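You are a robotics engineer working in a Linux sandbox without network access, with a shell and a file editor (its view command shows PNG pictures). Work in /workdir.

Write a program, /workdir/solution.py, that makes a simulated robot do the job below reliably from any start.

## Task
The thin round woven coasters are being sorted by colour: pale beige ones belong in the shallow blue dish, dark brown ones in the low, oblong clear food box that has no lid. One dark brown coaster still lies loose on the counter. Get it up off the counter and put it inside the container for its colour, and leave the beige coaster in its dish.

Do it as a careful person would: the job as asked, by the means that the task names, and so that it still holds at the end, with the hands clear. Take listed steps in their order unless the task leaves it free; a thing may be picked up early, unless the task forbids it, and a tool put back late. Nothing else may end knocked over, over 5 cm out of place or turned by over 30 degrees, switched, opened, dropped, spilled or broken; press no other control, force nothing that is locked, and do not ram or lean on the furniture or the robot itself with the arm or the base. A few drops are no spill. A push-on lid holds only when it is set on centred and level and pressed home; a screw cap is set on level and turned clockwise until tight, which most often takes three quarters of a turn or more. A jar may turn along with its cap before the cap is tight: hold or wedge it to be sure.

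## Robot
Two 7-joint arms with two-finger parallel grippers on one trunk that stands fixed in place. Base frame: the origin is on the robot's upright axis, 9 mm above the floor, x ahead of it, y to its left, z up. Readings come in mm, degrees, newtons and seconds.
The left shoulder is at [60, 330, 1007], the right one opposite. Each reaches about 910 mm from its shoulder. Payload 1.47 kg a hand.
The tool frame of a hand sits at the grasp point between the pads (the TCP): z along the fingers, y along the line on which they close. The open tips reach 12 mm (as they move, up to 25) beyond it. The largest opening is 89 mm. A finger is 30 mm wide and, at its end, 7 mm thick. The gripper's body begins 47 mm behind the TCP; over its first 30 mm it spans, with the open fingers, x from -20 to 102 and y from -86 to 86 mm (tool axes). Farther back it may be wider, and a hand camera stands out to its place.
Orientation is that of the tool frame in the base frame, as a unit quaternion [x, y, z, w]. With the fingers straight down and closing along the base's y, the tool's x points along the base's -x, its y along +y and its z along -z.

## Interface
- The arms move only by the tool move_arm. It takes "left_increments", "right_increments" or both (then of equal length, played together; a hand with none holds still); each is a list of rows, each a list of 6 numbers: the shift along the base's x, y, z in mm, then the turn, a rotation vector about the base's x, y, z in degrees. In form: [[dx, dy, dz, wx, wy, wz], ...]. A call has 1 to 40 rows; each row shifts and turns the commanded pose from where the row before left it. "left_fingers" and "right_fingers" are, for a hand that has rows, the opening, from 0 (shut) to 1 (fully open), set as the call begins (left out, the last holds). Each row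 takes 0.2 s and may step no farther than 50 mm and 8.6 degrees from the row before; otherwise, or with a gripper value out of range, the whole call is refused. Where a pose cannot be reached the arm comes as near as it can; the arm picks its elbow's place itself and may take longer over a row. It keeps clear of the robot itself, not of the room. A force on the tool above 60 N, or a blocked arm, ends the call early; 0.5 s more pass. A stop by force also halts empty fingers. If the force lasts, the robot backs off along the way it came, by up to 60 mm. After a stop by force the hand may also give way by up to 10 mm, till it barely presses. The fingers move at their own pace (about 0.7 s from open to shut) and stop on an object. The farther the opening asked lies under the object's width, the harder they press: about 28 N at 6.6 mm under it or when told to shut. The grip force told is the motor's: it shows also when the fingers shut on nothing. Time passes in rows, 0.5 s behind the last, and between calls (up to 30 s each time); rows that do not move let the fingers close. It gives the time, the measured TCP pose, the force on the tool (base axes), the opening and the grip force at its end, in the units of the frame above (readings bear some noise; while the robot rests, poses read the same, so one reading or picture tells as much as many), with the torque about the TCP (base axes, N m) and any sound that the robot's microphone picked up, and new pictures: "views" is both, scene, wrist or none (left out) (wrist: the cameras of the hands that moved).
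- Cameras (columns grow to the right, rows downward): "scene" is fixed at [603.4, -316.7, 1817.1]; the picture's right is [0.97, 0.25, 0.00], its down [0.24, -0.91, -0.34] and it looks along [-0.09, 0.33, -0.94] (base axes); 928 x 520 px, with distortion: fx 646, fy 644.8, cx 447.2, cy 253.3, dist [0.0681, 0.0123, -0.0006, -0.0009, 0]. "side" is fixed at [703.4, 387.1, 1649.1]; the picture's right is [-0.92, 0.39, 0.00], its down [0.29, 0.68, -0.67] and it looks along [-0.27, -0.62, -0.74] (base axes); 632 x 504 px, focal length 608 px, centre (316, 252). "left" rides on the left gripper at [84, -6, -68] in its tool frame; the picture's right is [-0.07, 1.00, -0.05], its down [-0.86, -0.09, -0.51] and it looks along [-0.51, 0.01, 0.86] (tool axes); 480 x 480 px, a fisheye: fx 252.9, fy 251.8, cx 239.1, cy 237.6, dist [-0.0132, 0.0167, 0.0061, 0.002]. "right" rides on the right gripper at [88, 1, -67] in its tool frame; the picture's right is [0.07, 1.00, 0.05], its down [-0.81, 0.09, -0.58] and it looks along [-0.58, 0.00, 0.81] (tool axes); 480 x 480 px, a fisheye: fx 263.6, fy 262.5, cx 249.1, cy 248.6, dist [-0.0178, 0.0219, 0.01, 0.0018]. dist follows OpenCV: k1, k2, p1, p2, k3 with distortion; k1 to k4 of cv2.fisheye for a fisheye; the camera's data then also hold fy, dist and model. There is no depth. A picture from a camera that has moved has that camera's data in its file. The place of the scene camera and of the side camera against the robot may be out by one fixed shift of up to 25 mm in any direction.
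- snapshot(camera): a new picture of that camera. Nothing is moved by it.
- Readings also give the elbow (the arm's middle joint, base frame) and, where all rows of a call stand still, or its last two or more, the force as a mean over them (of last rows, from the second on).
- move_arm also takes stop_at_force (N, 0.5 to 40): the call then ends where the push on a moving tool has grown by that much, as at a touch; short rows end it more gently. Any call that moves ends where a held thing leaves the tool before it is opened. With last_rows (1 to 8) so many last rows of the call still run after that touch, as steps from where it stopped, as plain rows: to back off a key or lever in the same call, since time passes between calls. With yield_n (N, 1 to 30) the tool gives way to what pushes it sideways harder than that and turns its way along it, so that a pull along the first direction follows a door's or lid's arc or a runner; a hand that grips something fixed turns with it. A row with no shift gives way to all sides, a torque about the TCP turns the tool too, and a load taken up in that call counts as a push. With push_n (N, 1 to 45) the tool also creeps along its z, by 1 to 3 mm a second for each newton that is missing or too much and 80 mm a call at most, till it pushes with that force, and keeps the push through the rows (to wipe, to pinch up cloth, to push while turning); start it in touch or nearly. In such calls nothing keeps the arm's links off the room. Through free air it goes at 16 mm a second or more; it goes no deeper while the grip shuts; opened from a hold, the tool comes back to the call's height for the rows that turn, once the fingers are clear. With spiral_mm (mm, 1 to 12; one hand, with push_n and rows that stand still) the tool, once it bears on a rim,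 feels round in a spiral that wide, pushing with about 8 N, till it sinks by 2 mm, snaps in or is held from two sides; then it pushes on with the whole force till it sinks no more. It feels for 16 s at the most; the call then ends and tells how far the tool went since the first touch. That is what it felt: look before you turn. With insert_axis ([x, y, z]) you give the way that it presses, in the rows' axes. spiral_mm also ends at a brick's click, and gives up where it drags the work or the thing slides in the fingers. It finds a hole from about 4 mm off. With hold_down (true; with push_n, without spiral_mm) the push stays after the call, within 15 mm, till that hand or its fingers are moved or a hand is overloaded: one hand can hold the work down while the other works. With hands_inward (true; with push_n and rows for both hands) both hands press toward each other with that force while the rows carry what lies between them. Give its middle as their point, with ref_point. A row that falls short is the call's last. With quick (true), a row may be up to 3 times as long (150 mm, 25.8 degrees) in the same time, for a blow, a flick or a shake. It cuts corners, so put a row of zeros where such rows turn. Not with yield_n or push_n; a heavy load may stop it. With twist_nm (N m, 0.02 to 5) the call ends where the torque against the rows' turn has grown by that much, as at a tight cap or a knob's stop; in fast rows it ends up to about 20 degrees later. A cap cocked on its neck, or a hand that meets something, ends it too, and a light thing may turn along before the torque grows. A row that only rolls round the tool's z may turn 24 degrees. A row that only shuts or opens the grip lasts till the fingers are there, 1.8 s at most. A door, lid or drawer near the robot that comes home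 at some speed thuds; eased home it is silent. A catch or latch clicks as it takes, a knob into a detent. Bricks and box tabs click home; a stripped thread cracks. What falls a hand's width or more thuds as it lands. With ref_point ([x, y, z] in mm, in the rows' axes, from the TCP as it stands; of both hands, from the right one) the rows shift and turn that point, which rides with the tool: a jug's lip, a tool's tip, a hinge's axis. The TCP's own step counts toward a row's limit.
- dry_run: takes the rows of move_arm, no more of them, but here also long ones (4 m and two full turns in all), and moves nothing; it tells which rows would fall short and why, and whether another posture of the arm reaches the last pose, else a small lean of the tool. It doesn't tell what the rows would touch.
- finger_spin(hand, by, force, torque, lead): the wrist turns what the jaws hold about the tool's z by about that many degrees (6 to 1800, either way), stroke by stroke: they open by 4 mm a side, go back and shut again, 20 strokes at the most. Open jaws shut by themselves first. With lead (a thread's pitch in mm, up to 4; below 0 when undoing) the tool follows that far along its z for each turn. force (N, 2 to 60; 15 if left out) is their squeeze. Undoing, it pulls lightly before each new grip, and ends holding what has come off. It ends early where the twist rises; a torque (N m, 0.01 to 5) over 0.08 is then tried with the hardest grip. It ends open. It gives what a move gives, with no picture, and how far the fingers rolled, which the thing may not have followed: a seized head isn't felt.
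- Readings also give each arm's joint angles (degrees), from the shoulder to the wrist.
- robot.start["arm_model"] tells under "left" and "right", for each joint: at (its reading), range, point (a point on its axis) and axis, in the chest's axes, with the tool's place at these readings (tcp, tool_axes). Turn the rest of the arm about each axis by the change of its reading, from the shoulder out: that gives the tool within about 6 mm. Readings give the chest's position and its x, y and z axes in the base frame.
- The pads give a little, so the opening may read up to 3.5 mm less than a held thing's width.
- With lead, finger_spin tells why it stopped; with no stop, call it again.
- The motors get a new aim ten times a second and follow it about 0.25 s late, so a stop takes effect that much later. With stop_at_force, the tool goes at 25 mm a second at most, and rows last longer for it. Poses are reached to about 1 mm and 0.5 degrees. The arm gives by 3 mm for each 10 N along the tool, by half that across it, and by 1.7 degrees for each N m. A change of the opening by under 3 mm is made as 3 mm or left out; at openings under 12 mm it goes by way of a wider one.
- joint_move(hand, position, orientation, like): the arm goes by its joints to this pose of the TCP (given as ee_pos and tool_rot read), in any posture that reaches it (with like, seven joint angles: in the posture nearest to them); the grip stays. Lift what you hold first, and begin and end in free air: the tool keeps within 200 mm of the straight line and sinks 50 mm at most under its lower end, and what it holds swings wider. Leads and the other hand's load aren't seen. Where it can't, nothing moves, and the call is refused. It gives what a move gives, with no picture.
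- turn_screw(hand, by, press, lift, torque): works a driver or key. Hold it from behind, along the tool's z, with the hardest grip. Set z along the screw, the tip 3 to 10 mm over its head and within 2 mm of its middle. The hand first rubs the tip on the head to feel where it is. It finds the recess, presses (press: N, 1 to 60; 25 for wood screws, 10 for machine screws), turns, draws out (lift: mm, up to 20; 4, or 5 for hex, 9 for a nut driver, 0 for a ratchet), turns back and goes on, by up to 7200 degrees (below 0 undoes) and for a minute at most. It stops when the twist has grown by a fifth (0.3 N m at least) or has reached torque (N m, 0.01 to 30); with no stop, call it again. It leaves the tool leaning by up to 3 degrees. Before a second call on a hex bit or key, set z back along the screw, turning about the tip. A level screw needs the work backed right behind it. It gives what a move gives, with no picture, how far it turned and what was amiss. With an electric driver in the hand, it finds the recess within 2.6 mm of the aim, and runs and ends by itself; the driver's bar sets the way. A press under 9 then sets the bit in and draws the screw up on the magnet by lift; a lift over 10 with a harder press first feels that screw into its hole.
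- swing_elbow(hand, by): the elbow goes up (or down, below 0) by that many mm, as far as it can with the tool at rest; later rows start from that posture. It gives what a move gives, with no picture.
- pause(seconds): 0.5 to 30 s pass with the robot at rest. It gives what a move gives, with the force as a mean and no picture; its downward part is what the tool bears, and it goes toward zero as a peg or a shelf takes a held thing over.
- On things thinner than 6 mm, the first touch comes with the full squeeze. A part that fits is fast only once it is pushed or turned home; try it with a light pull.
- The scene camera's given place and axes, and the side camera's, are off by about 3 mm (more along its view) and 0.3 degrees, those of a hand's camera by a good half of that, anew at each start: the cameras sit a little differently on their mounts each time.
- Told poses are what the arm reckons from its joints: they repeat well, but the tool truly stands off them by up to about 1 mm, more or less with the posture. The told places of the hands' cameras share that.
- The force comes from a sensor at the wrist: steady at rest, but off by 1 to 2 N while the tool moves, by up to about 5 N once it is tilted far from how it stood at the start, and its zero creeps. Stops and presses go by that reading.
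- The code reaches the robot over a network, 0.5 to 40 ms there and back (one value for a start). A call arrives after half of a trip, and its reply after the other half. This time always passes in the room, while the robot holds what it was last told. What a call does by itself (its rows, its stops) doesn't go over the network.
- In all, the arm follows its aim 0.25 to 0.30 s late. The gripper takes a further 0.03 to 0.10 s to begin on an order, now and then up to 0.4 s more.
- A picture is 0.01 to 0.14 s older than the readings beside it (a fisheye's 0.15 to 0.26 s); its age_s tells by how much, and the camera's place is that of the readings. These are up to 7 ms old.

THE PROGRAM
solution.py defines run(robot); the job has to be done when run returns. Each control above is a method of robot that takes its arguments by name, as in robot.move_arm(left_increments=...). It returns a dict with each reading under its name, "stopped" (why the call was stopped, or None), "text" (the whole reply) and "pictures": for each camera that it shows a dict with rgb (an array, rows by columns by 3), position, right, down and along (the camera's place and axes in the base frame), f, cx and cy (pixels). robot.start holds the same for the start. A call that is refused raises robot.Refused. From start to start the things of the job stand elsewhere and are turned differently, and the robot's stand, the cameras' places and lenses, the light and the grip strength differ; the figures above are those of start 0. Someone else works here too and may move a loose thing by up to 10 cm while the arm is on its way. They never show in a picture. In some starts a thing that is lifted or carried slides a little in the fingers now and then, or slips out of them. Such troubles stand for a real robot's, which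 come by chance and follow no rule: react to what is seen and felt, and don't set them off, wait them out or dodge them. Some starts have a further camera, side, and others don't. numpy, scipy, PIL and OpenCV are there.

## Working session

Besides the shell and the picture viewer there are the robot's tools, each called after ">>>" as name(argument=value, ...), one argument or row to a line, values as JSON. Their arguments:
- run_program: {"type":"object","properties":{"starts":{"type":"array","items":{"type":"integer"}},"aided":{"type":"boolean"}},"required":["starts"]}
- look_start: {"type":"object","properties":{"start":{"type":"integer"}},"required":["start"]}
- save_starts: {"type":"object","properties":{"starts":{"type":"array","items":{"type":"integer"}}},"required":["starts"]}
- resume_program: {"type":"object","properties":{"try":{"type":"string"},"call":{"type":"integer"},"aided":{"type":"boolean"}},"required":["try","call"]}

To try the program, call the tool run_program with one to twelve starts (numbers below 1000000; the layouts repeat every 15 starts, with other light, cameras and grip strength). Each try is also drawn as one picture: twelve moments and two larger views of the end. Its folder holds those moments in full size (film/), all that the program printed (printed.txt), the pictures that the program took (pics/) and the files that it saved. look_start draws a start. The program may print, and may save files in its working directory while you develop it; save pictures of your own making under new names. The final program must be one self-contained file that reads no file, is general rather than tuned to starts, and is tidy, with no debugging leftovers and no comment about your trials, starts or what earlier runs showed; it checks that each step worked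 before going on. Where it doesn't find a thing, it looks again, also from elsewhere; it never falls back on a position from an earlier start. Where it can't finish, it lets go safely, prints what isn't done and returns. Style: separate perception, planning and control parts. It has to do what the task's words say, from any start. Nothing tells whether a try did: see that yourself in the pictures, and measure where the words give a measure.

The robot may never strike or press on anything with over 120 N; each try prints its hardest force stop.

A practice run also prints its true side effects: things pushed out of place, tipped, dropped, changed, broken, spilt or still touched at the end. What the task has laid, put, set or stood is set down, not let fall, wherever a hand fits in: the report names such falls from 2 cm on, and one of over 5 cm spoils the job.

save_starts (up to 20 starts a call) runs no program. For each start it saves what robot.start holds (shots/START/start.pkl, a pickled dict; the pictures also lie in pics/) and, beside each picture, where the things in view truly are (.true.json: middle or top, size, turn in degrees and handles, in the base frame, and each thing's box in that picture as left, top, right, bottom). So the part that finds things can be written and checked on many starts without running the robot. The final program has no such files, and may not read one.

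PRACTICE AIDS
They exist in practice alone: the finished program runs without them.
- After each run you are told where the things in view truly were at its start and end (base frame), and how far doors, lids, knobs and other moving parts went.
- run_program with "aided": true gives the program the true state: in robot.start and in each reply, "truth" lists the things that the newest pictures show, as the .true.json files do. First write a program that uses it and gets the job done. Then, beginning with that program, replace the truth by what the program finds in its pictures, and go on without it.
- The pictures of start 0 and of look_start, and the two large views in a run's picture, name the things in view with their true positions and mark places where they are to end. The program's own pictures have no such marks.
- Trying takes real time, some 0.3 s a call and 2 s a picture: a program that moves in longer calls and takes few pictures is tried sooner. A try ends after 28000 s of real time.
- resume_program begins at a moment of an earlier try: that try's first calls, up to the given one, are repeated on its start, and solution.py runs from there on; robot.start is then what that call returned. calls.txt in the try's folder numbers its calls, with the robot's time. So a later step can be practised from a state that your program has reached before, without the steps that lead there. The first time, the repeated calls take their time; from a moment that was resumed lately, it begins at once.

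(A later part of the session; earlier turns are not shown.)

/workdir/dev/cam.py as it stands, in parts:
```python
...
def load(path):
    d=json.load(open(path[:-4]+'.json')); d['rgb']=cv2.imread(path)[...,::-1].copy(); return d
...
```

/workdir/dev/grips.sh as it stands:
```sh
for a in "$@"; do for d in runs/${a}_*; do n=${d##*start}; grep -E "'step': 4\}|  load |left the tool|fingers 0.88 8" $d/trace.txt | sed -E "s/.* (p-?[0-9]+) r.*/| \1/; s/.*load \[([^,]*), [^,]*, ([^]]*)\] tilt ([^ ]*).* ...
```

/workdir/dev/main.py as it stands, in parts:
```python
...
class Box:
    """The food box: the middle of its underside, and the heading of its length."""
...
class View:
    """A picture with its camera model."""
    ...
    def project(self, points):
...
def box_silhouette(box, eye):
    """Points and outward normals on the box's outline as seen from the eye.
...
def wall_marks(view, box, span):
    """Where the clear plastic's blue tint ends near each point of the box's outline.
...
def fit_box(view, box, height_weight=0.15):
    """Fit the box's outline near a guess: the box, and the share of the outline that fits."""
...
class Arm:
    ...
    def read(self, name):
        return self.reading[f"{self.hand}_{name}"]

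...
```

```bash
cd /workdir && python3 dev/sum.py 032; sh dev/grips.sh 032; cat runs/032_start102/trace.txt | cut -c1-220; cat runs/032_start102/calls.txt | cut -c1-200
```

```text
032_start0 L0 r survey pick! put_back pick place free  coaster[762.0, -27.0]->[739.0, 18.0] BOX[0. 1.] end[-1.  2.  3.] | 
032_start12 L12 l survey pick place free  end[0. 2. 3.] | 
032_start26 L11 l survey pick place free  end[9. 1. 3.] | 
032_start31 L1 l survey pick! put_back pick place free  coaster[600.0, 250.0]->[685.0, 255.0] end[1. 2. 3.] | 
032_start56 L11 rl survey pick place free  end[8. 2. 3.] | 
032_start70 L10 l survey pick! put_back pick place free  coaster[811.0, 138.0]->[817.0, 69.0] end[-1.  0.  3.] | 
032_start101 L11 rl survey pick place free  end[8. 0. 3.] | 
032_start102 L12 l survey pick STOP: the held thing left the tool; the comma place! put_back  BOX[-1.  2.] end[-4. -1.  3.] | 
032_start103 L13 l survey pick STOP: the held thing left the tool; the comma place! put_back pick track! track! place free  coaster[604.0, 152.0]->[607.0, 140.0] end[ 9. -5.  3.] | 
032_start104 L14 r survey pick place free  BOX[1. 0.] end[4. 4. 3.] | 
032_start108 L3 l survey pick place free  end[-1.  0.  3.] | 
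032_start109 L4 r survey pick! put_back pick place free  coaster[680.0, 101.0]->[712.0, 168.0] end[-2. -1.  3.] | 
L0 032_start0 | p35 88.5 26.3 x-10.73 z8.24 t35.0 
L1 032_start31 | p20 88.3 24.0 x-11.72 z11.78 t20.0 
L3 032_start108 | p10 88.5 26.2 x-12.53 z7.06 t10.0 
L4 032_start109 | p45 88.4 20.6 x-9.96 z9.27 t45.0 
L10 032_start70 | p40 88.5 19.0 x-8.89 z9.59 t40.0 
L11 032_start26 | p35 88.3 23.2 x-8.17 z10.18 t35.0 
L11 032_start56 | p35 88.6 23.3 x-8.62 z9.84 t35.0 
L11 032_start101 | p35 88.8 23.2 x-9.01 z8.84 t35.0 
L12 032_start12 | p5 88.8 26.7 x-12.31 z7.14 t5.0 
L12 032_start102 | p5 88.3 23.6 SLIP 
L13 032_start103 | p5 88.4 23.2 SLIP | p15 88.4 25.7 x-10.25 z7.3 t15.0 x-10.24 z7.04 t15.0 x-10.21 z7.31 t15.0 
L14 032_start104 | p25 88.3 25.5 x-10.27 z8.39 t25.0 
   6.6 move (Pose[ 430.  330. 1207.] y0 p55 r0) -> True [0.01s]
  13.1 move (Pose[ 430. -330. 1207.] y0 p55 r0) -> True [0.01s]
       true coaster [625.0, 212.0, 932.0] tilt 0
       true box [624.0, -13.0, 933.0] -150.0
       true coaster [625.0, 212.0, 932.0] tilt 0
       true box [624.0, -13.0, 933.0] -150.0
       true coaster [625.0, 212.0, 932.0] tilt 0
       true box [624.0, -13.0, 933.0] -150.0
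       true coaster [625.0, 212.0, 932.0] tilt 0
       true box [624.0, -13.0, 933.0] -150.0
  14.6 find_coaster  -> [627.29, 212.98, 935.38] [0.16s]
  14.6 find_box  -> (0.96, Box[628.  -14.6 931.4] 30.7) [0.71s]
  14.6 find_box  -> (0.86, Box[630.2  -7.6 918.7] 28.3) [0.66s]
  14.6 find_box  -> (0.78, Box[625.6 -16.8 940.2] 30.3) [0.66s]
  14.6 find_box  -> (0.81, Box[622.2  -0.9 931.9] 29.5) [0.66s]
  14.6 agreed_box  -> Box[628.  -14.6 931.4] 30.7 [0.00s]
       hand left
  20.7 move (Pose[ 555.3   29.5 1022.5] y-31 p15 r0, 30) -> True [0.01s]
       true coaster [625.0, 212.0, 932.0] tilt 0
       true box [624.0, -13.0, 933.0] -150.0
  21.5 find_box  -> (0.70, Box[624.8 -11.6 927.5] 30.5) [0.18s]
  23.8 move (Pose[ 544.   230.2 1020.7] y-12 p15 r0, 30) -> True [0.00s]
       true coaster [625.0, 212.0, 932.0] tilt 0
       true box [624.0, -13.0, 933.0] -150.0
  24.5 find_coaster  -> [625.69, 214.01, 934.36] [0.02s]
  24.5 survey  -> True [3.25s]
       hand left
  24.5 choose  -> Pose[657.2 208.7 927.5] y-10 p5 r0 [0.45s]
  27.2 move (Pose[ 657.2  208.7 1010.6] y-10 p5 r0, 30) -> True [0.00s]
       true coaster [625.0, 212.0, 932.0] tilt 0
       true box [624.0, -13.0, 933.0] -150.0
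  28.7 find_coaster  -> [625.19, 213.64, 933.78] [0.02s]
  28.7 approach  -> Pose[656.7 208.1 927.5] y-10 p5 r0 [0.40s]
  32.5 move (Pose[656.7 208.1 939.5] y-10 p5 r0){'stop_at_force': 4} -> True [0.00s]
       STOP stopped in row 8 (left hand): the force on the tool changed by as much as was asked; the commanded pose now li [([669.9, 205.9, 942.1], [-0.1, 0.3, 1.0], [-0.02, 0.03, 0.01])]
  34.6 move (Pose[656.7 208.1 915.5] y-10 p5 r0){'step': 2, 'stop_at_force': 3} -> False [0.00s]
       true coaster [625.0, 212.0, 932.0] tilt 0
       true box [624.0, -13.0, 933.0] -150.0
  35.4 track_coaster  -> ([624.64, 213.9, 933.68], [0.0, 0.0, 1.0]) [0.00s]
  36.1 move (Pose[656.2 208.2 929.9] y-10 p5 r-0) -> True [0.00s]
  38.5 move (Pose[621.2 214.5 929.9] y-10 p5 r0){'step': 4} -> True [0.00s]
  39.2 move (Pose[621.2 214.5 927.9] y-10 p5 r0) -> True [0.00s]
       fingers 0.88 88.3 23.6
  40.8 pick  -> True [0.03s]
  42.8 move (Pose[ 621.6  214.3 1012.5] y-10 p5 r0){'step': 12} -> True [0.00s]
       STOP stopped in row 12 (left hand): the held thing left the tool; the commanded pose is now the measured one [([631.1, -19.8, 1025.2], [0.1, 0.4, 0.1], [-0.05, -0.01, 0.0])]
  45.7 move (Pose[ 623.    -8.6 1012.4] y-59 p5 r0, 20) -> False [0.00s]
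  45.7 place  -> False [0.11s]
       fingers 1.0 88.8 0.1
  47.2 put_back  -> None [0.00s]
  48.8 move (Pose[ 551.3   36.1 1022. ] y-31 p15 r0, 30) -> True [0.00s]
       true coaster [619.0, -12.0, 936.0] tilt 0
       true box [623.0, -11.0, 933.0] -149.0
  49.5 find_coaster  -> [620.68, -10.53, 939.26] [0.02s]
  52.7 move (Pose[ 430.  330. 1207.] y0 p55 r0, 30) -> True [0.00s]
1 6.6 s move_arm
2 13.1 s move_arm
3 13.9 s move_arm
4 14.6 s move_arm
5 14.7 s snapshot
6 14.7 s snapshot
7 20.7 s move_arm
8 21.5 s move_arm
9 23.8 s move_arm
10 24.5 s move_arm
11 27.2 s move_arm
12 28.7 s move_arm
13 32.5 s move_arm
14 34.6 s move_arm
15 35.4 s move_arm
16 36.1 s move_arm
17 38.5 s move_arm
18 39.2 s move_arm
19 40.8 s move_arm
20 42.8 s move_arm
21 45.7 s move_arm
22 47.2 s move_arm
23 48.8 s move_arm
24 49.5 s move_arm
25 52.7 s move_arm
```

View /workdir/runs/032_start102/film.png

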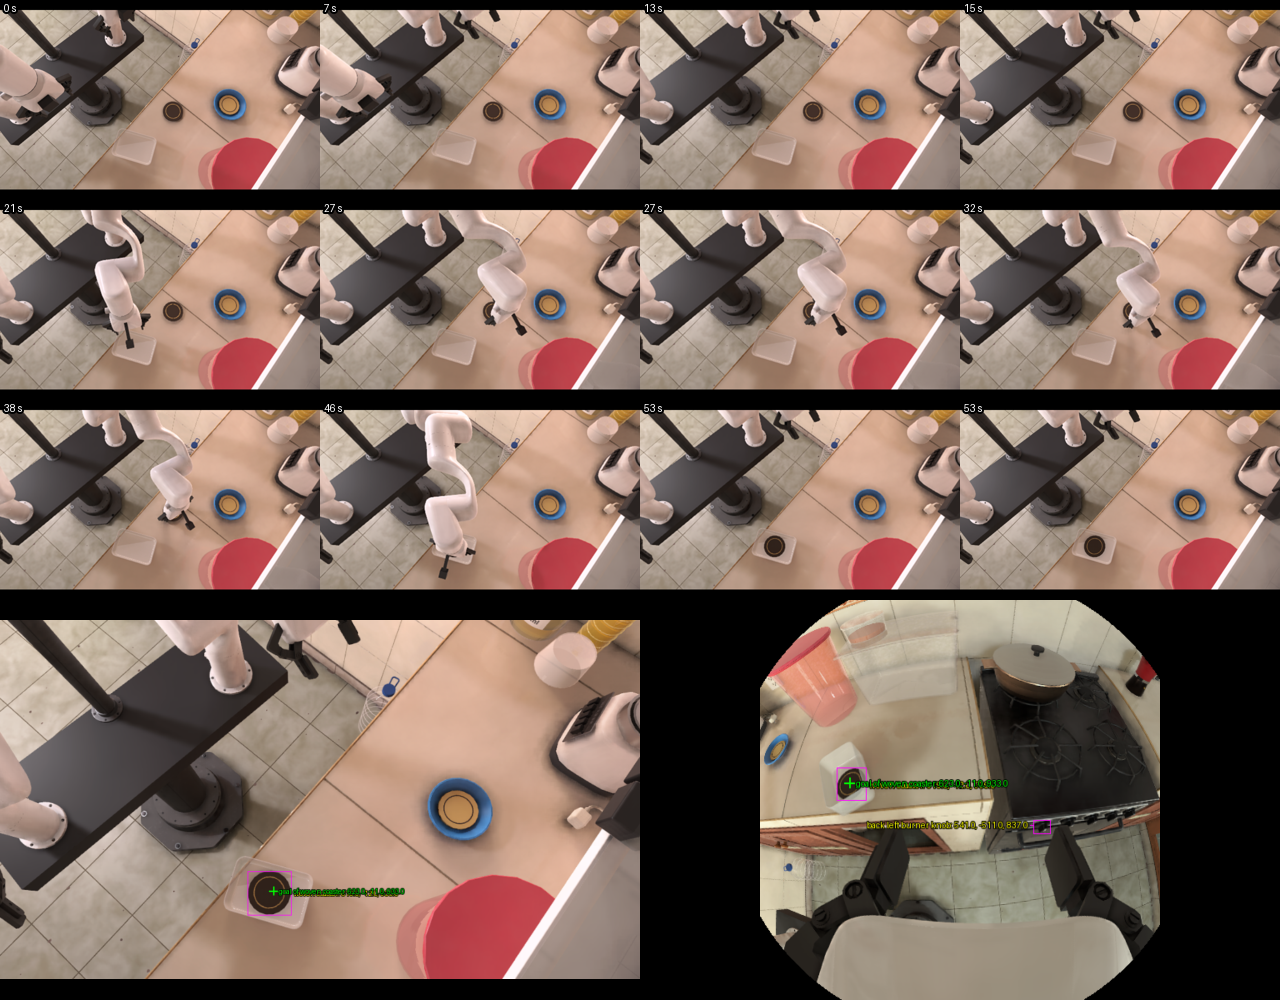

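```bash
cd /workdir && ls runs/032_start102 runs/032_start102/pics; for f in $(grep -l "left the tool" runs/*/trace.txt); do echo "== $f"; grep -B4 -A1 "left the tool" $f | cut -c1-200 | sed 's/the commanded pose is now the measured one//'; done | head -150; ls runs | cut -c1-3 | uniq -c | tr '\n' ' '
```

```text
runs/032_start102:
calls.txt
film
film.png
log.pkl
pics
printed.txt
solution.py
trace.txt

runs/032_start102/pics:
000_left.json
000_left.png
000_right.json
000_right.png
000_scene.json
000_scene.png
000_side.json
000_side.png
005_left.json
005_left.png
006_right.json
006_right.png
007_scene.json
007_scene.png
008_side.json
008_side.png
011_left.json
011_left.png
013_left.json
013_left.png
016_left.json
016_left.png
020_left.json
020_left.png
031_left.json
031_left.png
== runs/012_start26/trace.txt
  36.1 move (Pose[685.2  70.5 930. ] y-80 p35 r0) -> True [0.00s]
  38.4 move (Pose[679.4 103.3 930. ] y-80 p35 r0){'step': 4} -> True [0.00s]
       fingers 0.88 88.8 24.3
  39.7 pick  -> True [0.12s]
       STOP stopped in row 6 (left hand): the held thing left the tool; 
  41.3 move (Pose[ 679.8  103.5 1013.5] y-80 p35 r0){'step': 12} -> False [0.00s]
== runs/025_start31/trace.txt
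  98.4 move (Pose[575.9 301.5 930.4] y-27 p10 r0){'step': 4} -> True [0.00s]
       fingers 0.88 88.8 24.4
 100.0 pick  -> True [0.03s]
 101.9 move (Pose[ 575.3  301.6 1013.9] y-28 p10 r-0){'step': 12} -> True [0.00s]
       STOP stopped in row 8 (left hand): the held thing left the tool;  [([657.6, 170.5, 1042.7], [0.1, 0.0, 0.1], [0.03, 0.02, -0.01])]
 104.0 move (Pose[ 658.2  179.9 1027.8] y-83 p15 r0, 20) -> False [0.00s]
== runs/027_start0/trace.txt
  49.5 move (Pose[713.3  29.4 911.5] y29 p25 r0) -> True [0.00s]
  52.0 move (Pose[679.4  11.5 911.5] y29 p25 r0){'step': 4} -> True [0.00s]
       fingers 0.88 88.9 24.1
  53.5 pick  -> True [0.03s]
       STOP stopped in row 5 (right hand): the held thing left the tool;  [([686.1, 16.0, 979.1], [-1.1, 0.6, -0.5], [-0.05, -0.16, -0.07])]
  55.0 move (Pose[679.1  11.6 994.8] y29 p25 r0){'step': 12} -> False [0.00s]
== runs/027_start12/trace.txt
  53.2 move (Pose[613.3 310.  929.8] y-2 p10 r0){'step': 4} -> True [0.00s]
       fingers 0.88 88.8 24.7
  54.8 pick  -> True [0.03s]
  56.8 move (Pose[ 613.1  310.1 1013.1] y-2 p10 r-0){'step': 12} -> True [0.00s]
       STOP stopped in row 11 (left hand): the held thing left the tool;  [([631.5, 98.3, 1028.0], [0.2, 0.2, -0.3], [-0.04, 0.03, 0.0])]
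  59.4 move (Pose[ 623.    63.8 1012.8] y-46 p10 r-0, 20) -> False [0.00s]
== runs/027_start2/trace.txt
  35.6 move (Pose[706.1 168.2 926.4] y38 p35 r0) -> True [0.00s]
  38.1 move (Pose[676.6 144.7 926.4] y38 p35 r0){'step': 4} -> True [0.00s]
       fingers 0.88 88.3 23.6
  39.6 pick  -> True [0.03s]
       STOP stopped in row 7 (right hand): the held thing left the tool;  [([679.9, 147.4, 1017.8], [-0.4, 0.3, 0.0], [-0.03, -0.06, -0.04])]
  41.2 move (Pose[ 676.4  144.2 1009.7] y38 p35 r0){'step': 12} -> False [0.00s]
== runs/028_start56/trace.txt
  42.2 move (Pose[678.3  70.2 928.8] y-92 p30 r0) -> True [0.00s]
  44.8 move (Pose[679.2 108.7 928.8] y-92 p30 r0){'step': 4} -> True [0.00s]
       fingers 0.88 88.9 24.2
  46.4 pick  -> True [0.03s]
       STOP stopped in row 7 (left hand): the held thing left the tool;  [([678.0, 101.6, 1029.2], [0.0, -0.6, 0.5], [0.1, -0.01, -0.01])]
  48.4 move (Pose[ 678.9  108.6 1012.1] y-92 p30 r-0){'step': 12} -> False [0.00s]
== runs/029_start26/trace.txt
 133.0 move (Pose[689.5  87.5 930. ] y-67 p35 r0) -> True [0.00s]
 135.5 move (Pose[673.7 122.8 930. ] y-67 p35 r0){'step': 4} -> True [0.00s]
       fingers 0.88 88.8 23.9
 137.1 pick  -> True [0.03s]
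       STOP stopped in row 7 (left hand): the held thing left the tool;  [([674.9, 118.3, 1031.0], [-1.1, -1.0, 0.9], [0.19, -0.09, 0.13])]
 138.9 move (Pose[ 673.2  123.2 1013.2] y-67 p35 r0){'step': 12} -> False [0.00s]
--
 153.7 move (Pose[697.6 104.2 930. ] y-42 p35 r0) -> True [0.00s]
 156.2 move (Pose[668.9 129.7 930. ] y-42 p35 r0){'step': 4} -> True [0.00s]
       fingers 0.88 88.8 23.4
 157.7 pick  -> True [0.03s]
       STOP stopped in row 6 (left hand): the held thing left the tool;  [([672.6, 125.8, 1008.1], [-1.2, -0.9, 0.9], [0.16, -0.06, 0.13])]
 159.2 move (Pose[ 669.1  130.7 1013.1] y-42 p35 r-0){'step': 12} -> False [0.00s]
== runs/029_start56/trace.txt
 108.6 move (Pose[699.1  97.9 928.9] y-43 p30 r0) -> True [0.00s]
 111.2 move (Pose[671.7 123.8 928.9] y-43 p30 r0){'step': 4} -> True [0.00s]
       fingers 0.88 89.3 24.1
 112.8 pick  -> True [0.03s]
       STOP stopped in row 6 (left hand): the held thing left the tool;  [([676.2, 118.4, 1013.0], [0.0, -0.1, 0.0], [0.01, 0.0, 0.01])]
 114.5 move (Pose[ 671.5  122.9 1012.1] y-43 p30 r-0){'step': 12} -> False [0.00s]
--
 183.6 move (Pose[641.6 140.5 928.7] y-18 p30 r0){'step': 4} -> True [0.00s]
       fingers 0.88 88.9 26.4
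 185.2 pick  -> True [0.03s]
 187.2 move (Pose[ 642.3  140.4 1011.9] y-18 p30 r-0){'step': 12} -> True [0.00s]
       STOP stopped in row 1 (left hand): the held thing left the tool;  [([648.6, 137.5, 1029.0], [-0.1, 0.2, -0.1], [-0.03, -0.01, -0.02])]
 187.7 move (Pose[ 715.9  -39.5 1019.6] y-90 p33 r9, 20) -> False [0.00s]
--
 204.2 move (Pose[629.2 147.9 928.7] y-42 p30 r0){'step': 4} -> True [0.00s]
       fingers 0.88 88.9 24.3
 205.8 pick  -> True [0.03s]
 207.9 move (Pose[ 629.5  148.1 1012.1] y-42 p30 r-0){'step': 12} -> True [0.00s]
       STOP stopped in row 6 (left hand): the held thing left the tool;  [([676.5, 42.1, 1034.5], [0.0, 0.4, 0.2], [-0.05, -0.01, -0.02])]
 209.6 move (Pose[ 715.9  -39.5 1019.6] y-90 p33 r9, 20) -> False [0.00s]
== runs/029_start70/trace.txt
       true box [692.0, -116.0, 923.0] 76.0
 105.7 track_coaster  -> ([799.37, 142.36, 1007.47], [0.09, -0.02, 1.0]) [0.07s]
       load [-9.53, -0.0, 10.82] tilt 40.0 camera [0.81, 0.39, -1.0]
 106.6 move (Pose[ 795.1  142.2 1008.7] y-14 p35 r0, 20) -> True [0.00s]
       STOP stopped in row 1 (left hand): the held thing left the tool;  [([800.3, 141.1, 1008.5], [-0.4, 0.1, 0.4], [0.0, -0.03, 0.01])]
 107.8 move (Pose[795.1 142.2 922.8] y-14 p35 r0){'stop_at_force': 3} -> False [0.00s]
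== runs/030_start0/trace.txt
       true coaster [811.0, 209.0, 925.0] tilt 0
  73.7 track_coaster  -> ([759.11, -26.92, 995.89], [0.04, 0.08, 1.0]) [0.07s]
       load [-10.74, 0.0, 13.38] tilt 40.0 camera [-2.33, 2.61, 2.72]
  74.5 move (Pose[ 757.6  -30.7 1002. ] y67 p35 r0, 20) -> True [0.00s]
       STOP stopped in row 2 (right hand): the held thing left the tool;  [([760.5, -26.4, 970.7], [-1.3, -0.2, -0.8], [0.08, -0.2, -0.11])]
  76.9 move (Pose[757.6 -30.7 913.3] y67 p35 r0){'stop_at_force': 3} -> False [0.00s]
== runs/030_start12/trace.txt
 198.2 move (Pose[619.  215.8 929.8] y-53 p30 r0){'step': 4} -> True [0.00s]
       fingers 0.88 88.3 26.2
 199.7 pick  -> True [0.03s]
 201.8 move (Pose[ 618.9  215.5 1013.1] y-53 p30 r-0){'step': 12} -> True [0.00s]
       STOP stopped in row 4 (left hand): the held thing left the tool;  [([623.9, 152.4, 1032.4], [0.7, 0.3, -0.2], [-0.07, 0.09, -0.03])]
 202.9 move (Pose[ 621.2   -7.8 1021.6] y-60 p20 r0, 20) -> False [0.00s]
== runs/030_start26/trace.txt
  52.6 move (Pose[692.5 153.1 930.6] y-28 p30 r0) -> True [0.00s]
  55.1 move (Pose[659.6 171.2 930.6] y-28 p30 r0){'step': 4} -> True [0.00s]
       fingers 0.88 88.3 22.9
  56.7 pick  -> True [0.03s]
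       STOP stopped in row 7 (left hand): the held thing left the tool;  [([665.3, 167.7, 1031.8], [-1.0, -1.0, 0.2], [0.14, -0.1, 0.11])]
  58.9 move (Pose[ 659.4  170.5 1013.9] y-28 p30 r-0){'step': 12} -> False [0.00s]
--
  73.0 move (Pose[683.5 140.7 930.3] y-52 p30 r-0) -> True [0.00s]
  75.5 move (Pose[659.2 169.7 930.3] y-51 p30 r0){'step': 4} -> True [0.00s]
       fingers 0.88 88.3 23.4
  77.0 pick  -> True [0.03s]
       STOP stopped in row 5 (left hand): the held thing left the tool;  [([663.1, 163.5, 996.9], [-1.3, -0.9, 0.9], [0.16, -0.12, 0.12])]
  78.2 move (Pose[ 658.8  169.1 1013.5] y-51 p30 r0){'step': 12} -> False [0.00s]
--
       true box [711.0, -35.0, 932.0] -180.0
 130.6 track_coaster  -> ([663.28, 165.21, 1017.43], [-0.0, -0.0, 1.0]) [0.08s]
       load [-7.75, 0.0, 10.39] tilt 30.0 camera [-1.11, -0.64, 1.91]
 131.4 move (Pose[ 659.7  169.3 1013.2] y-52 p30 r0, 20) -> True [0.00s]
       STOP stopped in row 2 (left hand): the held thing left the tool;  [([664.2, 164.0, 980.1], [-1.0, -0.9, 0.7], [0.16, -0.09, 0.11])]
 133.8 move (Pose[659.7 169.3 932.1] y-52 p30 r0){'stop_at_force': 3} -> False [0.00s]
--
 153.0 move (Pose[693.9 151.2 930.2] y-29 p30 r0) -> True [0.00s]
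 155.5 move (Pose[660.2 169.9 930.2] y-29 p30 r0){'step': 4} -> True [0.00s]
       fingers 0.88 88.3 23.3
 157.0 pick  -> True [0.03s]
       STOP stopped in row 5 (left hand): the held thing left the tool;  [([667.1, 167.1, 999.6], [-0.9, -1.2, 1.0], [0.18, -0.05, 0.1])]
 158.3 move (Pose[ 661.   171.3 1013.3] y-29 p30 r0){'step': 12} -> False [0.00s]
== runs/030_start56/trace.txt
  78.8 move (Pose[688.3  73.5 928.8] y-76 p45 r-0) -> True [0.00s]
  81.4 move (Pose[678.6 109.9 928.8] y-75 p45 r0){'step': 4} -> True [0.00s]
       fingers 0.88 88.6 25.9
  83.0 pick  -> True [0.03s]
       STOP stopped in row 7 (left hand): the held thing left the tool;  [([678.6, 108.0, 1030.7], [-0.2, -0.1, 0.1], [0.02, -0.04, 0.02])]
  85.3 move (Pose[ 678.5  109.5 1012.1] y-75 p45 r0){'step': 12} -> False [0.00s]
--
 102.3 move (Pose[674.4  74.  928.7] y-99 p35 r-0) -> True [0.00s]
 104.9 move (Pose[679.7 110.6 928.7] y-99 p35 r0){'step': 4} -> True [0.00s]
       fingers 0.88 87.8 25.5
 106.5 pick  -> True [0.03s]
       STOP stopped in row 6 (left hand): the held thing left the tool;  [([678.5, 105.1, 1007.2], [-0.1, -0.3, -0.1], [0.03, -0.01, 0.0])]
 108.0 move (Pose[ 679.6  111.  1011.9] y-99 p35 r-0){'step': 12} -> False [0.00s]
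--
       true box [711.0, -35.0, 932.0] -180.0
 133.2 track_coaster  -> ([678.55, 106.98, 1016.52], [-0.0, -0.0, 1.0]) [0.06s]
       load [-8.07, -0.0, 11.27] tilt 45.0 camera [-3.43, -0.71, 3.87]
 134.1 move (Pose[ 677.1  110.6 1011.3] y-76 p45 r0, 20) -> True [0.00s]
       STOP stopped in row 3 (left hand): the held thing left the tool;  [([677.8, 108.4, 967.8], [0.3, 0.0, 0.1], [0.02, 0.03, -0.02])]
 137.0 move (Pose[677.1 110.6 930.6] y-76 p45 r0){'stop_at_force': 3} -> False [0.00s]
== runs/031_start12/trace.txt
       true coaster [624.0, 213.0, 940.0] tilt 7
       true box [624.0, -13.0, 933.0] -150.0
      1 002       1 003       8 004      12 005       1 006       4 007       4 010      12 011      12 012       1 013       4 014       1 015       1 016       1 017       1 018       1 019       1 020       6 021       1 022       1 023       1 024       6 025      12 026      12 027      12 028       8 029       8 030       4 031      12 032 
```

```bash
cd /workdir && grep -h -E "^GRIP" runs/031_*/trace.txt | cut -c1-260; grep -c GRIP runs/031_*/trace.txt; cat dev/mk_creep.sh
```

```text
GRIP p35 depth 5 lift 0.9 off 0 w 88.5 f 25.7 fz 1.2 z 1.3 | 2.7 4.6 0.3 -1.5 | 0.1 -0.0 -0.0 0.0 | -0.1 -0.1 0.0 0.0 | -0.0 -0.1 0.1 -0.1 | -0.1 -0.1 0.1 0.0 | -0.0 -0.2 0.1 0.0
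GRIP p35 depth 5 lift -1 off 0 w 88.5 f 26.0 fz 3.4 z 0.1 | 4.8 5.6 0.9 -1.4 | 0.0 0.0 0.4 -0.1 | 0.1 0.1 0.5 -0.1 | -0.2 0.1 0.4 -0.1 | 0.1 0.2 0.4 -0.1 | 0.2 0.5 0.4 -0.1
GRIP p35 depth 1 lift -1 off 0 w 88.5 f 26.0 fz 3.2 z 0.5 | 0.1 5.3 0.6 -1.6 | -0.2 0.2 -0.1 0.1 | -0.3 0.1 -0.0 0.2 | -0.2 0.1 -0.1 0.1 | -0.1 0.2 -0.1 0.1 | -0.1 0.2 0.0 0.1
GRIP p45 depth 5 lift 0.9 off 0 w 88.9 f 26.8 fz 0.4 z 0.7 | 3.4 5.4 1.4 -3.7 | -0.1 -0.2 -0.2 -0.1 | -0.1 -0.2 0.1 -0.5 | -0.1 -0.1 0.2 -0.0 | -0.2 -0.1 -0.3 -0.0 | 0.0 -0.4 0.1 -0.4
GRIP p35 depth 5 lift -1 off 0 w 88.5 f 26.5 fz 3.0 z 0.2 | 5.0 6.1 -0.4 0.0 | -0.5 -0.1 0.0 -0.0 | -0.4 -0.1 0.1 -0.1 | -0.6 0.1 0.1 -0.1 | -0.1 -0.2 0.0 0.0 | -0.1 -0.4 0.1 -0.1
GRIP p35 depth 5 lift 0.9 off 0 w 88.5 f 26.4 fz 2.7 z 1.7 | 3.9 4.0 0.9 0.5 | 0.1 0.1 0.0 -0.0 | 0.1 0.0 -0.1 0.0 | 0.0 -0.0 0.0 -0.1 | 0.1 0.2 -0.1 -0.1 | 0.1 0.1 -0.1 -0.1
GRIP p35 depth 5 lift -1 off 0 w 88.5 f 26.0 fz 2.8 z 0.6 | 4.1 5.5 0.8 1.0 | -0.1 -0.1 -0.1 0.1 | 0.1 -0.2 -0.0 0.1 | 0.2 -0.1 -0.2 0.0 | 0.2 -0.1 -0.0 -0.1 | 0.2 -0.0 0.0 -0.1
GRIP p35 depth 1 lift -1 off 0 w 88.5 f 26.9 fz 1.9 z 0.2 | 0.4 5.9 0.1 0.3 | 0.1 -0.1 -0.1 0.1 | -0.0 -3.4 -2.7 -0.2 | -0.0 -3.2 -2.7 -0.3 | -0.3 -3.3 -2.7 -0.3 | -0.3 -3.3 -2.6 -0.2
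GRIP p30 depth 5 lift 0.9 off 0 w 88.3 f 25.7 fz 0.9 z 1.3 | 5.4 4.0 1.4 0.2 | -0.0 0.0 0.0 0.0 | -0.1 -0.0 0.0 -0.0 | -0.0 0.2 -0.0 -0.0 | -0.2 0.2 -0.0 -0.0 | -0.3 0.1 -0.0 -0.0
GRIP p30 depth 5 lift -1 off 0 w 88.3 f 26.1 fz 2.9 z 0.4 | 4.5 4.1 4.0 -0.2 | 0.3 -3.0 4.2 0.6 | 0.4 -3.1 4.3 0.6 | 0.3 -3.1 4.3 0.6 | LOST
GRIP p30 depth 1 lift -1 off 0 w 88.3 f 26.1 fz 2.4 z 0.8 | 0.4 4.5 1.7 -0.4 | -0.1 0.1 -0.0 0.0 | -0.1 0.1 -0.0 0.0 | -0.1 0.0 -0.0 -0.0 | -0.1 0.0 -0.0 0.0 | -0.1 0.1 -0.0 -0.0
GRIP p15 depth 5 lift 0.9 off 0 w 88.3 f 26.1 fz 1.3 z 1.3 | 4.3 3.4 -0.1 -0.2 | 0.0 0.1 -0.0 0.0 | 0.1 0.2 -0.0 0.0 | 0.1 0.3 -0.0 0.0 | -0.1 0.2 -0.0 0.0 | 0.1 0.2 -0.0 0.0
GRIP p15 depth 5 lift -1 off 0 w 88.3 f 26.3 fz 3.0 z 0.7 | 4.4 4.5 0.9 -0.5 | -0.0 0.0 -0.0 0.0 | -0.0 0.1 0.0 0.0 | 0.0 -3.9 2.2 0.3 | -0.0 -4.0 2.2 0.2 | 0.0 -3.8 2.2 0.3
GRIP p30 depth 5 lift 0.9 off 0 w 88.3 f 25.7 fz 0.7 z 1.5 | 5.3 3.7 1.3 0.0 | 0.1 0.6 0.0 -0.0 | 0.0 0.4 -0.0 -0.0 | 0.2 0.4 0.0 0.0 | 0.2 0.4 -0.0 -0.0 | 0.2 0.4 0.0 0.0
GRIP p30 depth 5 lift -1 off 0 w 88.3 f 23.8 fz 3.2 z 0.7 | 3.9 5.2 1.3 -0.3 | -0.1 0.0 0.0 -0.0 | -0.1 0.0 -0.0 -0.0 | -0.1 -0.1 0.0 -0.0 | -0.1 0.0 -0.0 -0.0 | -0.2 0.0 -0.0 -0.0
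GRIP p30 depth 1 lift -1 off 0 w 88.3 f 26.0 fz 3.6 z 0.7 | -0.7 5.0 1.3 -0.3 | -0.1 0.1 -0.0 -0.0 | -0.1 0.1 -0.1 -0.0 | -0.1 0.1 -0.0 -0.0 | -0.1 0.1 -0.0 0.0 | -0.1 0.1 -0.0 -0.0
GRIP p30 depth 5 lift 0.9 off 0 w 88.3 f 23.6 fz 1.1 z 1.6 | 4.5 4.3 0.3 0.5 | 0.1 -0.1 0.1 0.1 | 0.1 -0.0 -0.0 0.0 | -0.1 0.0 0.1 0.1 | -0.1 -0.0 0.1 0.0 | 0.0 0.1 0.0 0.0
GRIP p30 depth 5 lift -1 off 0 w 88.3 f 23.2 fz 4.5 z 0.4 | 4.6 5.4 0.5 0.6 | -0.0 -0.0 0.0 -0.0 | 0.1 -0.0 0.0 0.0 | 0.2 -0.2 0.1 -0.0 | -0.0 -0.3 0.1 -0.0 | 0.2 -0.4 -0.0 0.0
GRIP p30 depth 1 lift -1 off 0 w 88.3 f 23.6 fz 3.2 z 0.4 | 0.7 5.1 0.6 0.3 | -0.1 -0.1 -0.0 -0.0 | 0.1 0.3 -0.0 -0.1 | 0.0 0.3 -0.0 0.0 | 0.0 0.3 -0.0 -0.0 | 0.1 0.0 -0.1 -0.0
GRIP p15 depth 5 lift 0.9 off 0 w 88.3 f 23.6 fz 0.3 z 1.2 | 5.4 4.8 0.3 0.0 | LOST
GRIP p15 depth 5 lift -1 off 0 w 88.3 f 21.8 fz 3.3 z 0.6 | 4.9 5.3 0.4 0.2 | -0.0 0.3 -0.0 -0.0 | -0.1 -0.6 -2.2 -0.0 | -0.1 -0.6 -2.2 -0.0 | -0.0 -0.6 -2.3 -0.0 | -0.1 -0.7 -2.2 -0.0
GRIP p30 depth 5 lift 0.9 off 0 w 88.3 f 23.2 fz 1.2 z 1.1 | 5.0 4.5 0.6 -0.1 | 0.0 0.1 -0.1 0.1 | -0.2 0.2 -0.0 0.2 | -0.3 0.2 0.0 0.1 | -0.3 0.1 0.1 0.2 | -0.4 0.2 -0.0 0.2
GRIP p30 depth 5 lift -1 off 0 w 88.3 f 23.4 fz 3.7 z 0.2 | 4.3 5.1 -1.5 0.2 | -0.0 0.1 -0.1 -0.1 | 0.0 0.2 -0.2 -0.1 | -0.0 0.0 -0.0 -0.0 | -0.0 -0.0 -0.1 -0.0 | -0.2 0.1 -0.0 -0.1
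GRIP p30 depth 1 lift -1 off 0 w 88.3 f 21.4 fz 3.0 z 0.5 | 0.7 5.7 0.1 0.2 | -0.0 -0.1 0.0 0.0 | -0.1 -0.0 0.0 0.0 | -0.0 0.0 -0.0 0.1 | -0.1 0.0 -0.0 0.1 | -0.1 -0.0 0.1 0.1
GRIP p30 depth 5 lift 0.9 off 0 w 88.6 f 25.8 fz 0.4 z 0.8 | 5.3 4.6 1.6 0.6 | -0.0 -0.0 -0.0 -0.0 | 0.1 -0.0 0.1 -0.1 | 0.0 0.1 -0.0 -0.0 | -0.0 -0.0 0.0 -0.0 | 0.1 -0.0 0.0 -0.0
GRIP p30 depth 5 lift -1 off 0 w 88.6 f 26.0 fz 4.0 z 0.6 | 4.3 5.3 1.4 0.4 | -0.0 -0.1 0.0 -0.0 | 0.1 -0.1 0.0 0.0 | 0.1 -0.2 0.0 -0.1 | 0.2 0.1 0.1 0.0 | 0.7 -0.1 0.0 0.0
GRIP p30 depth 1 lift -1 off 0 w 88.6 f 26.2 fz 2.6 z 0.7 | 1.2 4.5 1.7 0.2 | 0.1 -0.0 0.0 -0.0 | -0.1 0.1 -0.0 0.0 | -0.0 0.3 -0.0 -0.0 | 0.1 0.3 0.0 0.0 | -0.3 0.2 -0.1 -0.0
GRIP p15 depth 5 lift 0.9 off 0 w 88.6 f 25.5 fz 0.5 z 2.1 | 5.2 3.3 0.6 0.9 | -0.0 0.1 0.0 -0.0 | 0.1 -0.0 0.0 -0.0 | 0.1 0.1 0.0 -0.0 | 0.1 0.1 0.0 -0.0 | 0.1 0.2 0.0 -0.0
GRIP p15 depth 5 lift -1 off 0 w 88.6 f 23.1 fz 2.0 z 0.6 | 5.2 4.6 0.8 0.2 | 0.0 0.1 -0.0 -0.0 | 0.0 0.0 -0.0 -0.0 | -0.1 0.1 -0.0 -0.0 | 0.0 0.1 -0.0 -0.0 | -0.0 0.1 -0.0 -0.0
GRIP p30 depth 5 lift 0.9 off 0 w 88.6 f 25.8 fz 0.6 z 1.0 | 4.2 4.6 1.1 0.2 | -0.1 -0.0 0.1 -0.0 | LOST
GRIP p30 depth 5 lift -1 off 0 w 88.6 f 22.9 fz 3.9 z 0.4 | 4.4 4.7 1.4 0.3 | -0.1 0.1 -0.1 0.1 | -0.1 0.2 -0.0 -0.0 | -0.0 0.2 -0.0 -0.0 | 0.0 0.1 0.0 0.0 | -0.1 0.1 -0.0 -0.0
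GRIP p30 depth 1 lift -1 off 0 w 88.6 f 26.0 fz 3.2 z 0.7 | LOST
runs/031_start0/trace.txt:8
runs/031_start12/trace.txt:8
runs/031_start26/trace.txt:8
runs/031_start56/trace.txt:8
cat dev/main.py dev/hook.py dev/creep.py | sed "s/__VARIANTS__/$1/; s/__LOOKS__/$2/; s/__BETWEEN__/$3/" > solution.py
```

```bash
cd /workdir && cat > dev/t27.py <<'E'
import sys,glob,re,numpy as np
for d in sorted((x for a in sys.argv[1:] for x in glob.glob(f'runs/{a}_start*')),key=lambda x:int(x.split('start')[1])%15):
    L=open(d+'/trace.txt').read().split('\n'); n=int(d.split('start')[1])
    k=max(i for i,l in enumerate(L) if 'pick  -> True' in l)
    t0=float(L[k].split()[0]); P=[]
    for l in L[k:]:
        m=re.search(r'^\s*([\d.]+) move \(Pose\[([^\]]*)\] y(\S+) p(\S+) r(-?\d+)',l)
        if m: P.append((float(m[1])-t0,np.array(m[2].split(),float),float(m[3]),float(m[4]),float(m[5])))
        if ' place ' in l: cpu=l.split()[-1]; break
    if len(P)>2:
        print(f'L{n%15}',d[5:],'dist %.0f'%np.linalg.norm(P[1][1]-P[0][1]),'yaw',P[0][2],P[1][2],'pitch',P[0][3],P[1][3],'roll',P[1][4],'drop %.0f'%(P[-2][1][2]-P[-1][1][2]),'times',[round(p[0],1) for p in P],cpu)
E
python3 dev/t27.py 028 032; grep -A14 "pick  -> True" runs/032_start103/trace.txt | tail -16 | cut -c1-150;  grep -A34 "pick  -> True" runs/032_start103/trace.txt | tail -22 | cut -c1-150
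```

```text
L0 028_start60 dist 231 yaw 47.0 36.0 pitch 30.0 15.0 roll -0.0 drop 75 times [2.0, 5.1, 6.8, 10.3] [0.35s]
L0 032_start0 dist 255 yaw 23.0 35.0 pitch 35.0 20.0 roll -0.0 drop 78 times [2.0, 5.2, 6.8, 10.5] [0.30s]
L1 028_start61 dist 173 yaw -6.0 -83.0 pitch 15.0 6.0 roll 3.0 drop 77 times [2.2, 5.0, 6.9, 10.6] [0.49s]
L1 032_start31 dist 160 yaw -42.0 -83.0 pitch 20.0 10.0 roll 0.0 drop 75 times [2.1, 4.4, 6.2, 9.8] [0.46s]
L2 028_start62 dist 243 yaw 38.0 -26.0 pitch 35.0 24.0 roll 8.0 drop 76 times [2.1, 5.3, 7.3, 11.0] [0.29s]
L3 028_start63 dist 320 yaw -78.0 -16.0 pitch 10.0 10.0 roll -0.0 drop 69 times [2.1, 6.2, 8.2, 11.6] [0.35s]
L3 032_start108 dist 282 yaw -71.0 -16.0 pitch 10.0 10.0 roll -0.0 drop 69 times [2.1, 5.7, 7.5, 10.8] [0.32s]
L4 028_start64 dist 200 yaw 11.0 53.0 pitch 40.0 25.0 roll -0.0 drop 74 times [2.1, 4.8, 6.4, 9.9] [0.27s]
L4 032_start109 dist 246 yaw 57.0 53.0 pitch 45.0 25.0 roll -0.0 drop 78 times [2.0, 5.2, 6.8, 10.4] [0.29s]
L5 028_start65 dist 271 yaw -19.0 -94.0 pitch 15.0 20.0 roll 0.0 drop 71 times [2.1, 5.7, 7.4, 10.8] [0.40s]
L9 028_start69 dist 301 yaw -28.0 -60.0 pitch 25.0 28.0 roll 1.0 drop 68 times [2.1, 5.9, 7.6, 10.9] [0.29s]
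L10 028_start55 dist 280 yaw -3.0 -14.0 pitch 35.0 31.0 roll -2.0 drop 68 times [2.0, 5.6, 7.5, 10.8] [0.30s]
L10 032_start70 dist 224 yaw -18.0 -14.0 pitch 40.0 31.0 roll -2.0 drop 72 times [2.0, 4.9, 6.5, 10.0] [0.21s]
L11 028_start56 dist 151 yaw 64.0 -90.0 pitch 20.0 33.0 roll 9.0 drop 73 times [2.2, 7.4, 9.2, 12.9] [0.33s]
L11 032_start101 dist 142 yaw -98.0 -89.0 pitch 35.0 29.0 roll 12.0 drop 69 times [2.1, 4.2, 6.0, 9.3] [0.27s]
L11 032_start56 dist 143 yaw -97.0 -90.0 pitch 35.0 29.0 roll 12.0 drop 69 times [2.1, 4.3, 6.2, 9.6] [0.28s]
L11 032_start26 dist 145 yaw -98.0 -90.0 pitch 35.0 34.0 roll 12.0 drop 69 times [2.1, 4.3, 6.1, 9.3] [0.27s]
L12 028_start57 dist 230 yaw -12.0 -60.0 pitch 10.0 10.0 roll 0.0 drop 75 times [2.1, 5.2, 7.1, 10.7] [0.34s]
L12 032_start12 dist 223 yaw -9.0 -60.0 pitch 5.0 5.0 roll 0.0 drop 69 times [2.0, 5.0, 6.7, 10.1] [0.33s]
L13 028_start58 dist 167 yaw -42.0 -85.0 pitch 20.0 10.0 roll 0.0 drop 78 times [2.1, 4.5, 6.4, 10.1] [0.48s]
L13 032_start103 dist 151 yaw -73.0 -85.0 pitch 15.0 7.0 roll 2.0 drop 77 times [2.1, 4.3, 6.7, 9.6, 11.4, 15.1] [0.97s]
L14 028_start59 dist 230 yaw 32.0 -59.0 pitch 15.0 16.0 roll 7.0 drop 73 times [2.2, 5.5, 7.5, 11.0] [0.50s]
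L14 032_start104 dist 279 yaw 38.0 -60.0 pitch 25.0 16.0 roll 7.0 drop 77 times [2.1, 5.7, 7.4, 11.0] [0.44s]
--
  64.8 pick  -> True [0.03s]
  66.9 move (Pose[ 606.2  144.6 1007.1] y-73 p15 r0){'step': 12} -> True [0.00s]
  69.1 move (Pose[ 629.8   -4.5 1014.3] y-85 p7 r2, 20) -> True [0.00s]
       true coaster [630.0, -9.0, 1014.0] tilt 9
       true box [623.0, -4.0, 927.0] 5.0
  69.8 track_coaster  -> ([629.77, -9.04, 1018.71], [-0.04, -0.15, 0.99]) [0.10s]
       load [-10.25, -0.0, 7.3] tilt 15.0 camera [0.06, -0.6, 0.11]
  69.8 track_box  -> None [0.01s]
  71.5 move (Pose[ 623.4   76.3 1016.8] y-85 p15 r0, 20) -> True [0.00s]
       true coaster [623.0, 73.0, 1018.0] tilt 0
       true box [623.0, -4.0, 927.0] 5.0
  72.3 track_coaster  -> ([623.45, 73.64, 1022.16], [0.0, -0.0, 1.0]) [0.10s]
       load [-10.24, 0.0, 7.04] tilt 15.0 camera [0.06, -0.79, 0.11]
  72.3 find_box  -> (0.75, Box[631.9  -9.3 909.1] 4.8) [0.15s]
  74.4 move (Pose[ 639.5   -4.9 1015.5] y-85 p5 r4, 20) -> True [0.00s]
  72.3 find_box  -> (0.75, Box[631.9  -9.3 909.1] 4.8) [0.15s]
  74.4 move (Pose[ 639.5   -4.9 1015.5] y-85 p5 r4, 20) -> True [0.00s]
       true coaster [640.0, -10.0, 1017.0] tilt 11
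       true box [623.0, -4.0, 927.0] 5.0
  75.2 track_coaster  -> ([640.43, -9.73, 1021.16], [-0.05, -0.18, 0.98]) [0.09s]
       load [-10.21, 0.0, 7.31] tilt 15.0 camera [0.06, -0.53, 0.11]
  75.2 track_box  -> None [0.01s]
  76.2 move (Pose[ 631.5   -5.5 1014. ] y-85 p7 r2, 20) -> True [0.00s]
  79.9 move (Pose[631.5  -5.5 937.2] y-85 p5 r0){'stop_at_force': 4} -> True [0.01s]
  79.9 place  -> True [0.97s]
       fingers 1.0 88.9 0.1
  82.2 move (Pose[632.3  -4.8 945.9] y-85 p5 r0) -> True [0.00s]
       fingers 0.88 78.1 0.0
       fingers 1.0 88.9 0.0
  85.4 let_go  -> None [0.01s]
  87.1 move (Pose[ 631.8   -5.4 1009. ] y-85 p7 r3){'step': 12} -> True [0.00s]
  89.7 move (Pose[ 558.8   34.  1016.7] y-31 p15 r0, 30) -> True [0.00s]
       true coaster [632.0, -9.0, 930.0] tilt 0
       true box [623.0, -4.0, 927.0] 5.0
  90.5 find_box  -> (0.75, Box[622.9  -3.9 923.5] 4.9) [0.17s]
  90.5 find_coaster  -> [632.25, -8.62, 934.38] [0.03s]
  93.8 move (Pose[ 430.  330. 1207.] y0 p55 r0, 30) -> True [0.01s]
```

```bash
cd /workdir && grep -E "find_box|agreed|true box" runs/032_start103/trace.txt | uniq | cut -c1-120; ls runs/032_start103/pics | grep png | tr '\n' ' '; cat dev/t26.py | head -40; cat dev/t22.py | head -50
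```

```text
       true box [623.0, -4.0, 927.0] 5.0
  14.7 find_box  -> (1.00, Box[629.  -10.9 916.8] 4.9) [0.64s]
  14.7 find_box  -> (0.90, Box[629.7   6.3 913.7] 4.9) [0.62s]
  14.7 find_box  -> (1.00, Box[626.4   8.3 933.7] 5.0) [0.63s]
  14.7 find_box  -> (1.00, Box[626.  -13.9 928. ] 4.9) [0.67s]
  14.7 agreed_box  -> Box[629.  -10.9 916.8] 4.9 [0.00s]
       true box [623.0, -4.0, 927.0] 5.0
  23.2 find_box  -> (0.75, Box[630.1  -8.4 911.2] 4.8) [0.16s]
       true box [623.0, -4.0, 927.0] 5.0
  72.3 find_box  -> (0.75, Box[631.9  -9.3 909.1] 4.8) [0.15s]
       true box [623.0, -4.0, 927.0] 5.0
  90.5 find_box  -> (0.75, Box[622.9  -3.9 923.5] 4.9) [0.17s]
000_left.png 000_right.png 000_scene.png 000_side.png 005_left.png 006_right.png 007_scene.png 008_side.png 011_left.png 013_left.png 016_left.png 020_left.png 031_left.png 034_left.png 038_left.png 046_left.png 049_left.png 051_left.png 063_left.png import sys,pickle,glob; sys.path.insert(0,'/workdir/dev')
import main as M, numpy as np
from scipy.spatial.transform import Rotation
from multiprocessing import Pool
def one(d):
    out=[]
    try: log=pickle.load(open(d+'/log.pkl','rb'))
    except Exception: return out
    for r in log:
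        t=r.get('truth') or []
        if isinstance(t,dict): t=t.get('things',[])
        for cam,p in r['pictures'].items():
            if cam not in('left','right') or r[cam+'_finger_force']>6: continue
            pose=M.Pose.of_tool(np.array(r[cam+'_ee_pos']),Rotation.from_quat(r[cam+'_tool_rot']).as_matrix(),0)
            if not 980<pose.seat[2]<1100: continue
            v=M.View(p)
            for c in t:
                if c['name']!='woven coaster' or c['tilt']: continue
                if any(b['name']=='foodbox' and M.apart(np.array(b['top']),np.array(c['centre']))<40 for b in t): continue
                face,s=M.fit_coaster(v,np.array(c['centre'])+3*M.UP,M.UP,True)
                if s<.6: continue
                out.append((M.wrapped(M.narrow_heading(v,face)-c['yaw']-11.25,22.5),np.linalg.norm(face-v.origin),s,M.apart(face,pose.seat),int(d.split('start')[1])))
    return out
if __name__=='__main__':
    R=np.array(sum(Pool(4).map(one,sorted(x for a in sys.argv[1:] for x in glob.glob(f'/workdir/runs/{a}_start*'))),[]))
    for name,m in (('hover',R[:,3]<42),('lookout',R[:,3]>=42)):
        e=R[m,0]; print(name,m.sum(),'mean',e.mean().round(2),'sd',e.std().round(2),'pct',np.percentile(abs(e),[50,90,97,100]).round(1))
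    np.set_printoptions(precision=2,suppress=True); print(R[np.argsort(-abs(R[:,0]))[:15]])
import sys; sys.path.insert(0,'/workdir/dev')
from t20 import *
import re,ast
rng=np.random.default_rng(0); R={w:[] for w in (0.15,1,2,4,20)}; S={w:[] for w in R}
for run,p,pose,box,c in held(sys.argv[1:]):
    T=open(f'/workdir/runs/{run}/trace.txt').read()
    cam=re.findall(r'camera (\[.*\])',T)
    if not cam or M.apart(pose.seat,box.centre)>30: continue
    v=M.View(p,pose.rotation@np.array(ast.literal_eval(cam[-1])))
    z=float(re.findall(r"([0-9.]+) ?\] [^\n]*\{'step': 4\}",T)[-1])-0.9
    box=M.Box(np.r_[box.centre[:2],z],box.yaw)
    face=pose.to_base(np.array(ast.literal_eval(re.findall(r'load (\[[^\]]*\])',T)[-1])))
    ce=(face-c)@box.axes
    row=[]
    for w in R:
        E=[]
        for k in range(4):
            b,s=M.fit_box(v,M.Box(box.centre+np.r_[rng.normal(0,1.5,2),0],box.yaw+rng.normal(0,.5)),w)
            E.append(((b.centre-box.centre)@box.axes-ce*[1,1,0])); S[w].append(s)
        R[w]+=E; row.append(E[np.argmax(np.abs(np.array(E)[:,1]))])
    print(run,f'p{pose.pitch:.0f}',ce[:2],*row)
for w in R: print(w,'mean',np.mean(R[w],0),'rms',np.sqrt(np.mean(np.square(R[w]),0)).round(2).tolist(),'max',np.abs(R[w]).max(0),'share',np.sort(S[w])[:8].round(2).tolist())
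```

```bash
cd /workdir && cat > dev/t28.py <<'E'
import sys,pickle,glob; sys.path.insert(0,'/workdir/dev')
import main as M, numpy as np, cv2
log=pickle.load(open('runs/032_start103/log.pkl','rb'))
ims=[]
true=M.Box(np.array([623,-4,923.]),5.0)
for r in log:
    if 'left' in r['pictures'] and round(r['time']) in (23,70,72,90,91):
        p=r['pictures']['left']; v=M.View(p)
        im=cv2.resize(p['rgb'][...,::-1].copy(),None,fx=1.6,fy=1.6,interpolation=cv2.INTER_CUBIC)
        marks,seen=M.wall_marks(v,true,8)
        pts,_=M.box_silhouette(true,v.origin)
        for q in v.project(pts).reshape(-1,2)[::3]: cv2.circle(im,tuple(((q+.5)*1.6-.5).round().astype(int).tolist()),1,(0,200,0),-1)
        for q in v.project(marks)[seen][::2]: cv2.circle(im,tuple(((q+.5)*1.6-.5).round().astype(int).tolist()),1,(0,0,255),-1)
        ims.append(im); print(r['time'],M.fit_box(v,true),seen.sum(1))
cv2.imwrite('dev/o.png',np.vstack([np.hstack(ims[:2]),np.hstack(ims[2:4])]))
E
python3 dev/t28.py
```

```text
23.2 (Box(centre=array([622.2883099 ,  -4.2236547 , 923.47595262]), yaw=np.float64(4.831262563366099)), np.float64(0.75)) [24  0 24 24]
69.8 (Box(centre=array([623.17240118,  -2.47800841, 922.09331403]), yaw=np.float64(4.902374021855871)), np.float64(0.3854166666666667)) [10  1  1 24]
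72.3 (Box(centre=array([622.26489967,  -3.68580074, 923.68208591]), yaw=np.float64(4.920006430045833)), np.float64(0.59375)) [24  3  7 24]
90.5 (Box(centre=array([622.5566475 ,  -4.32683187, 923.61194725]), yaw=np.float64(4.882212919518902)), np.float64(0.75)) [24  2 24 24]
```

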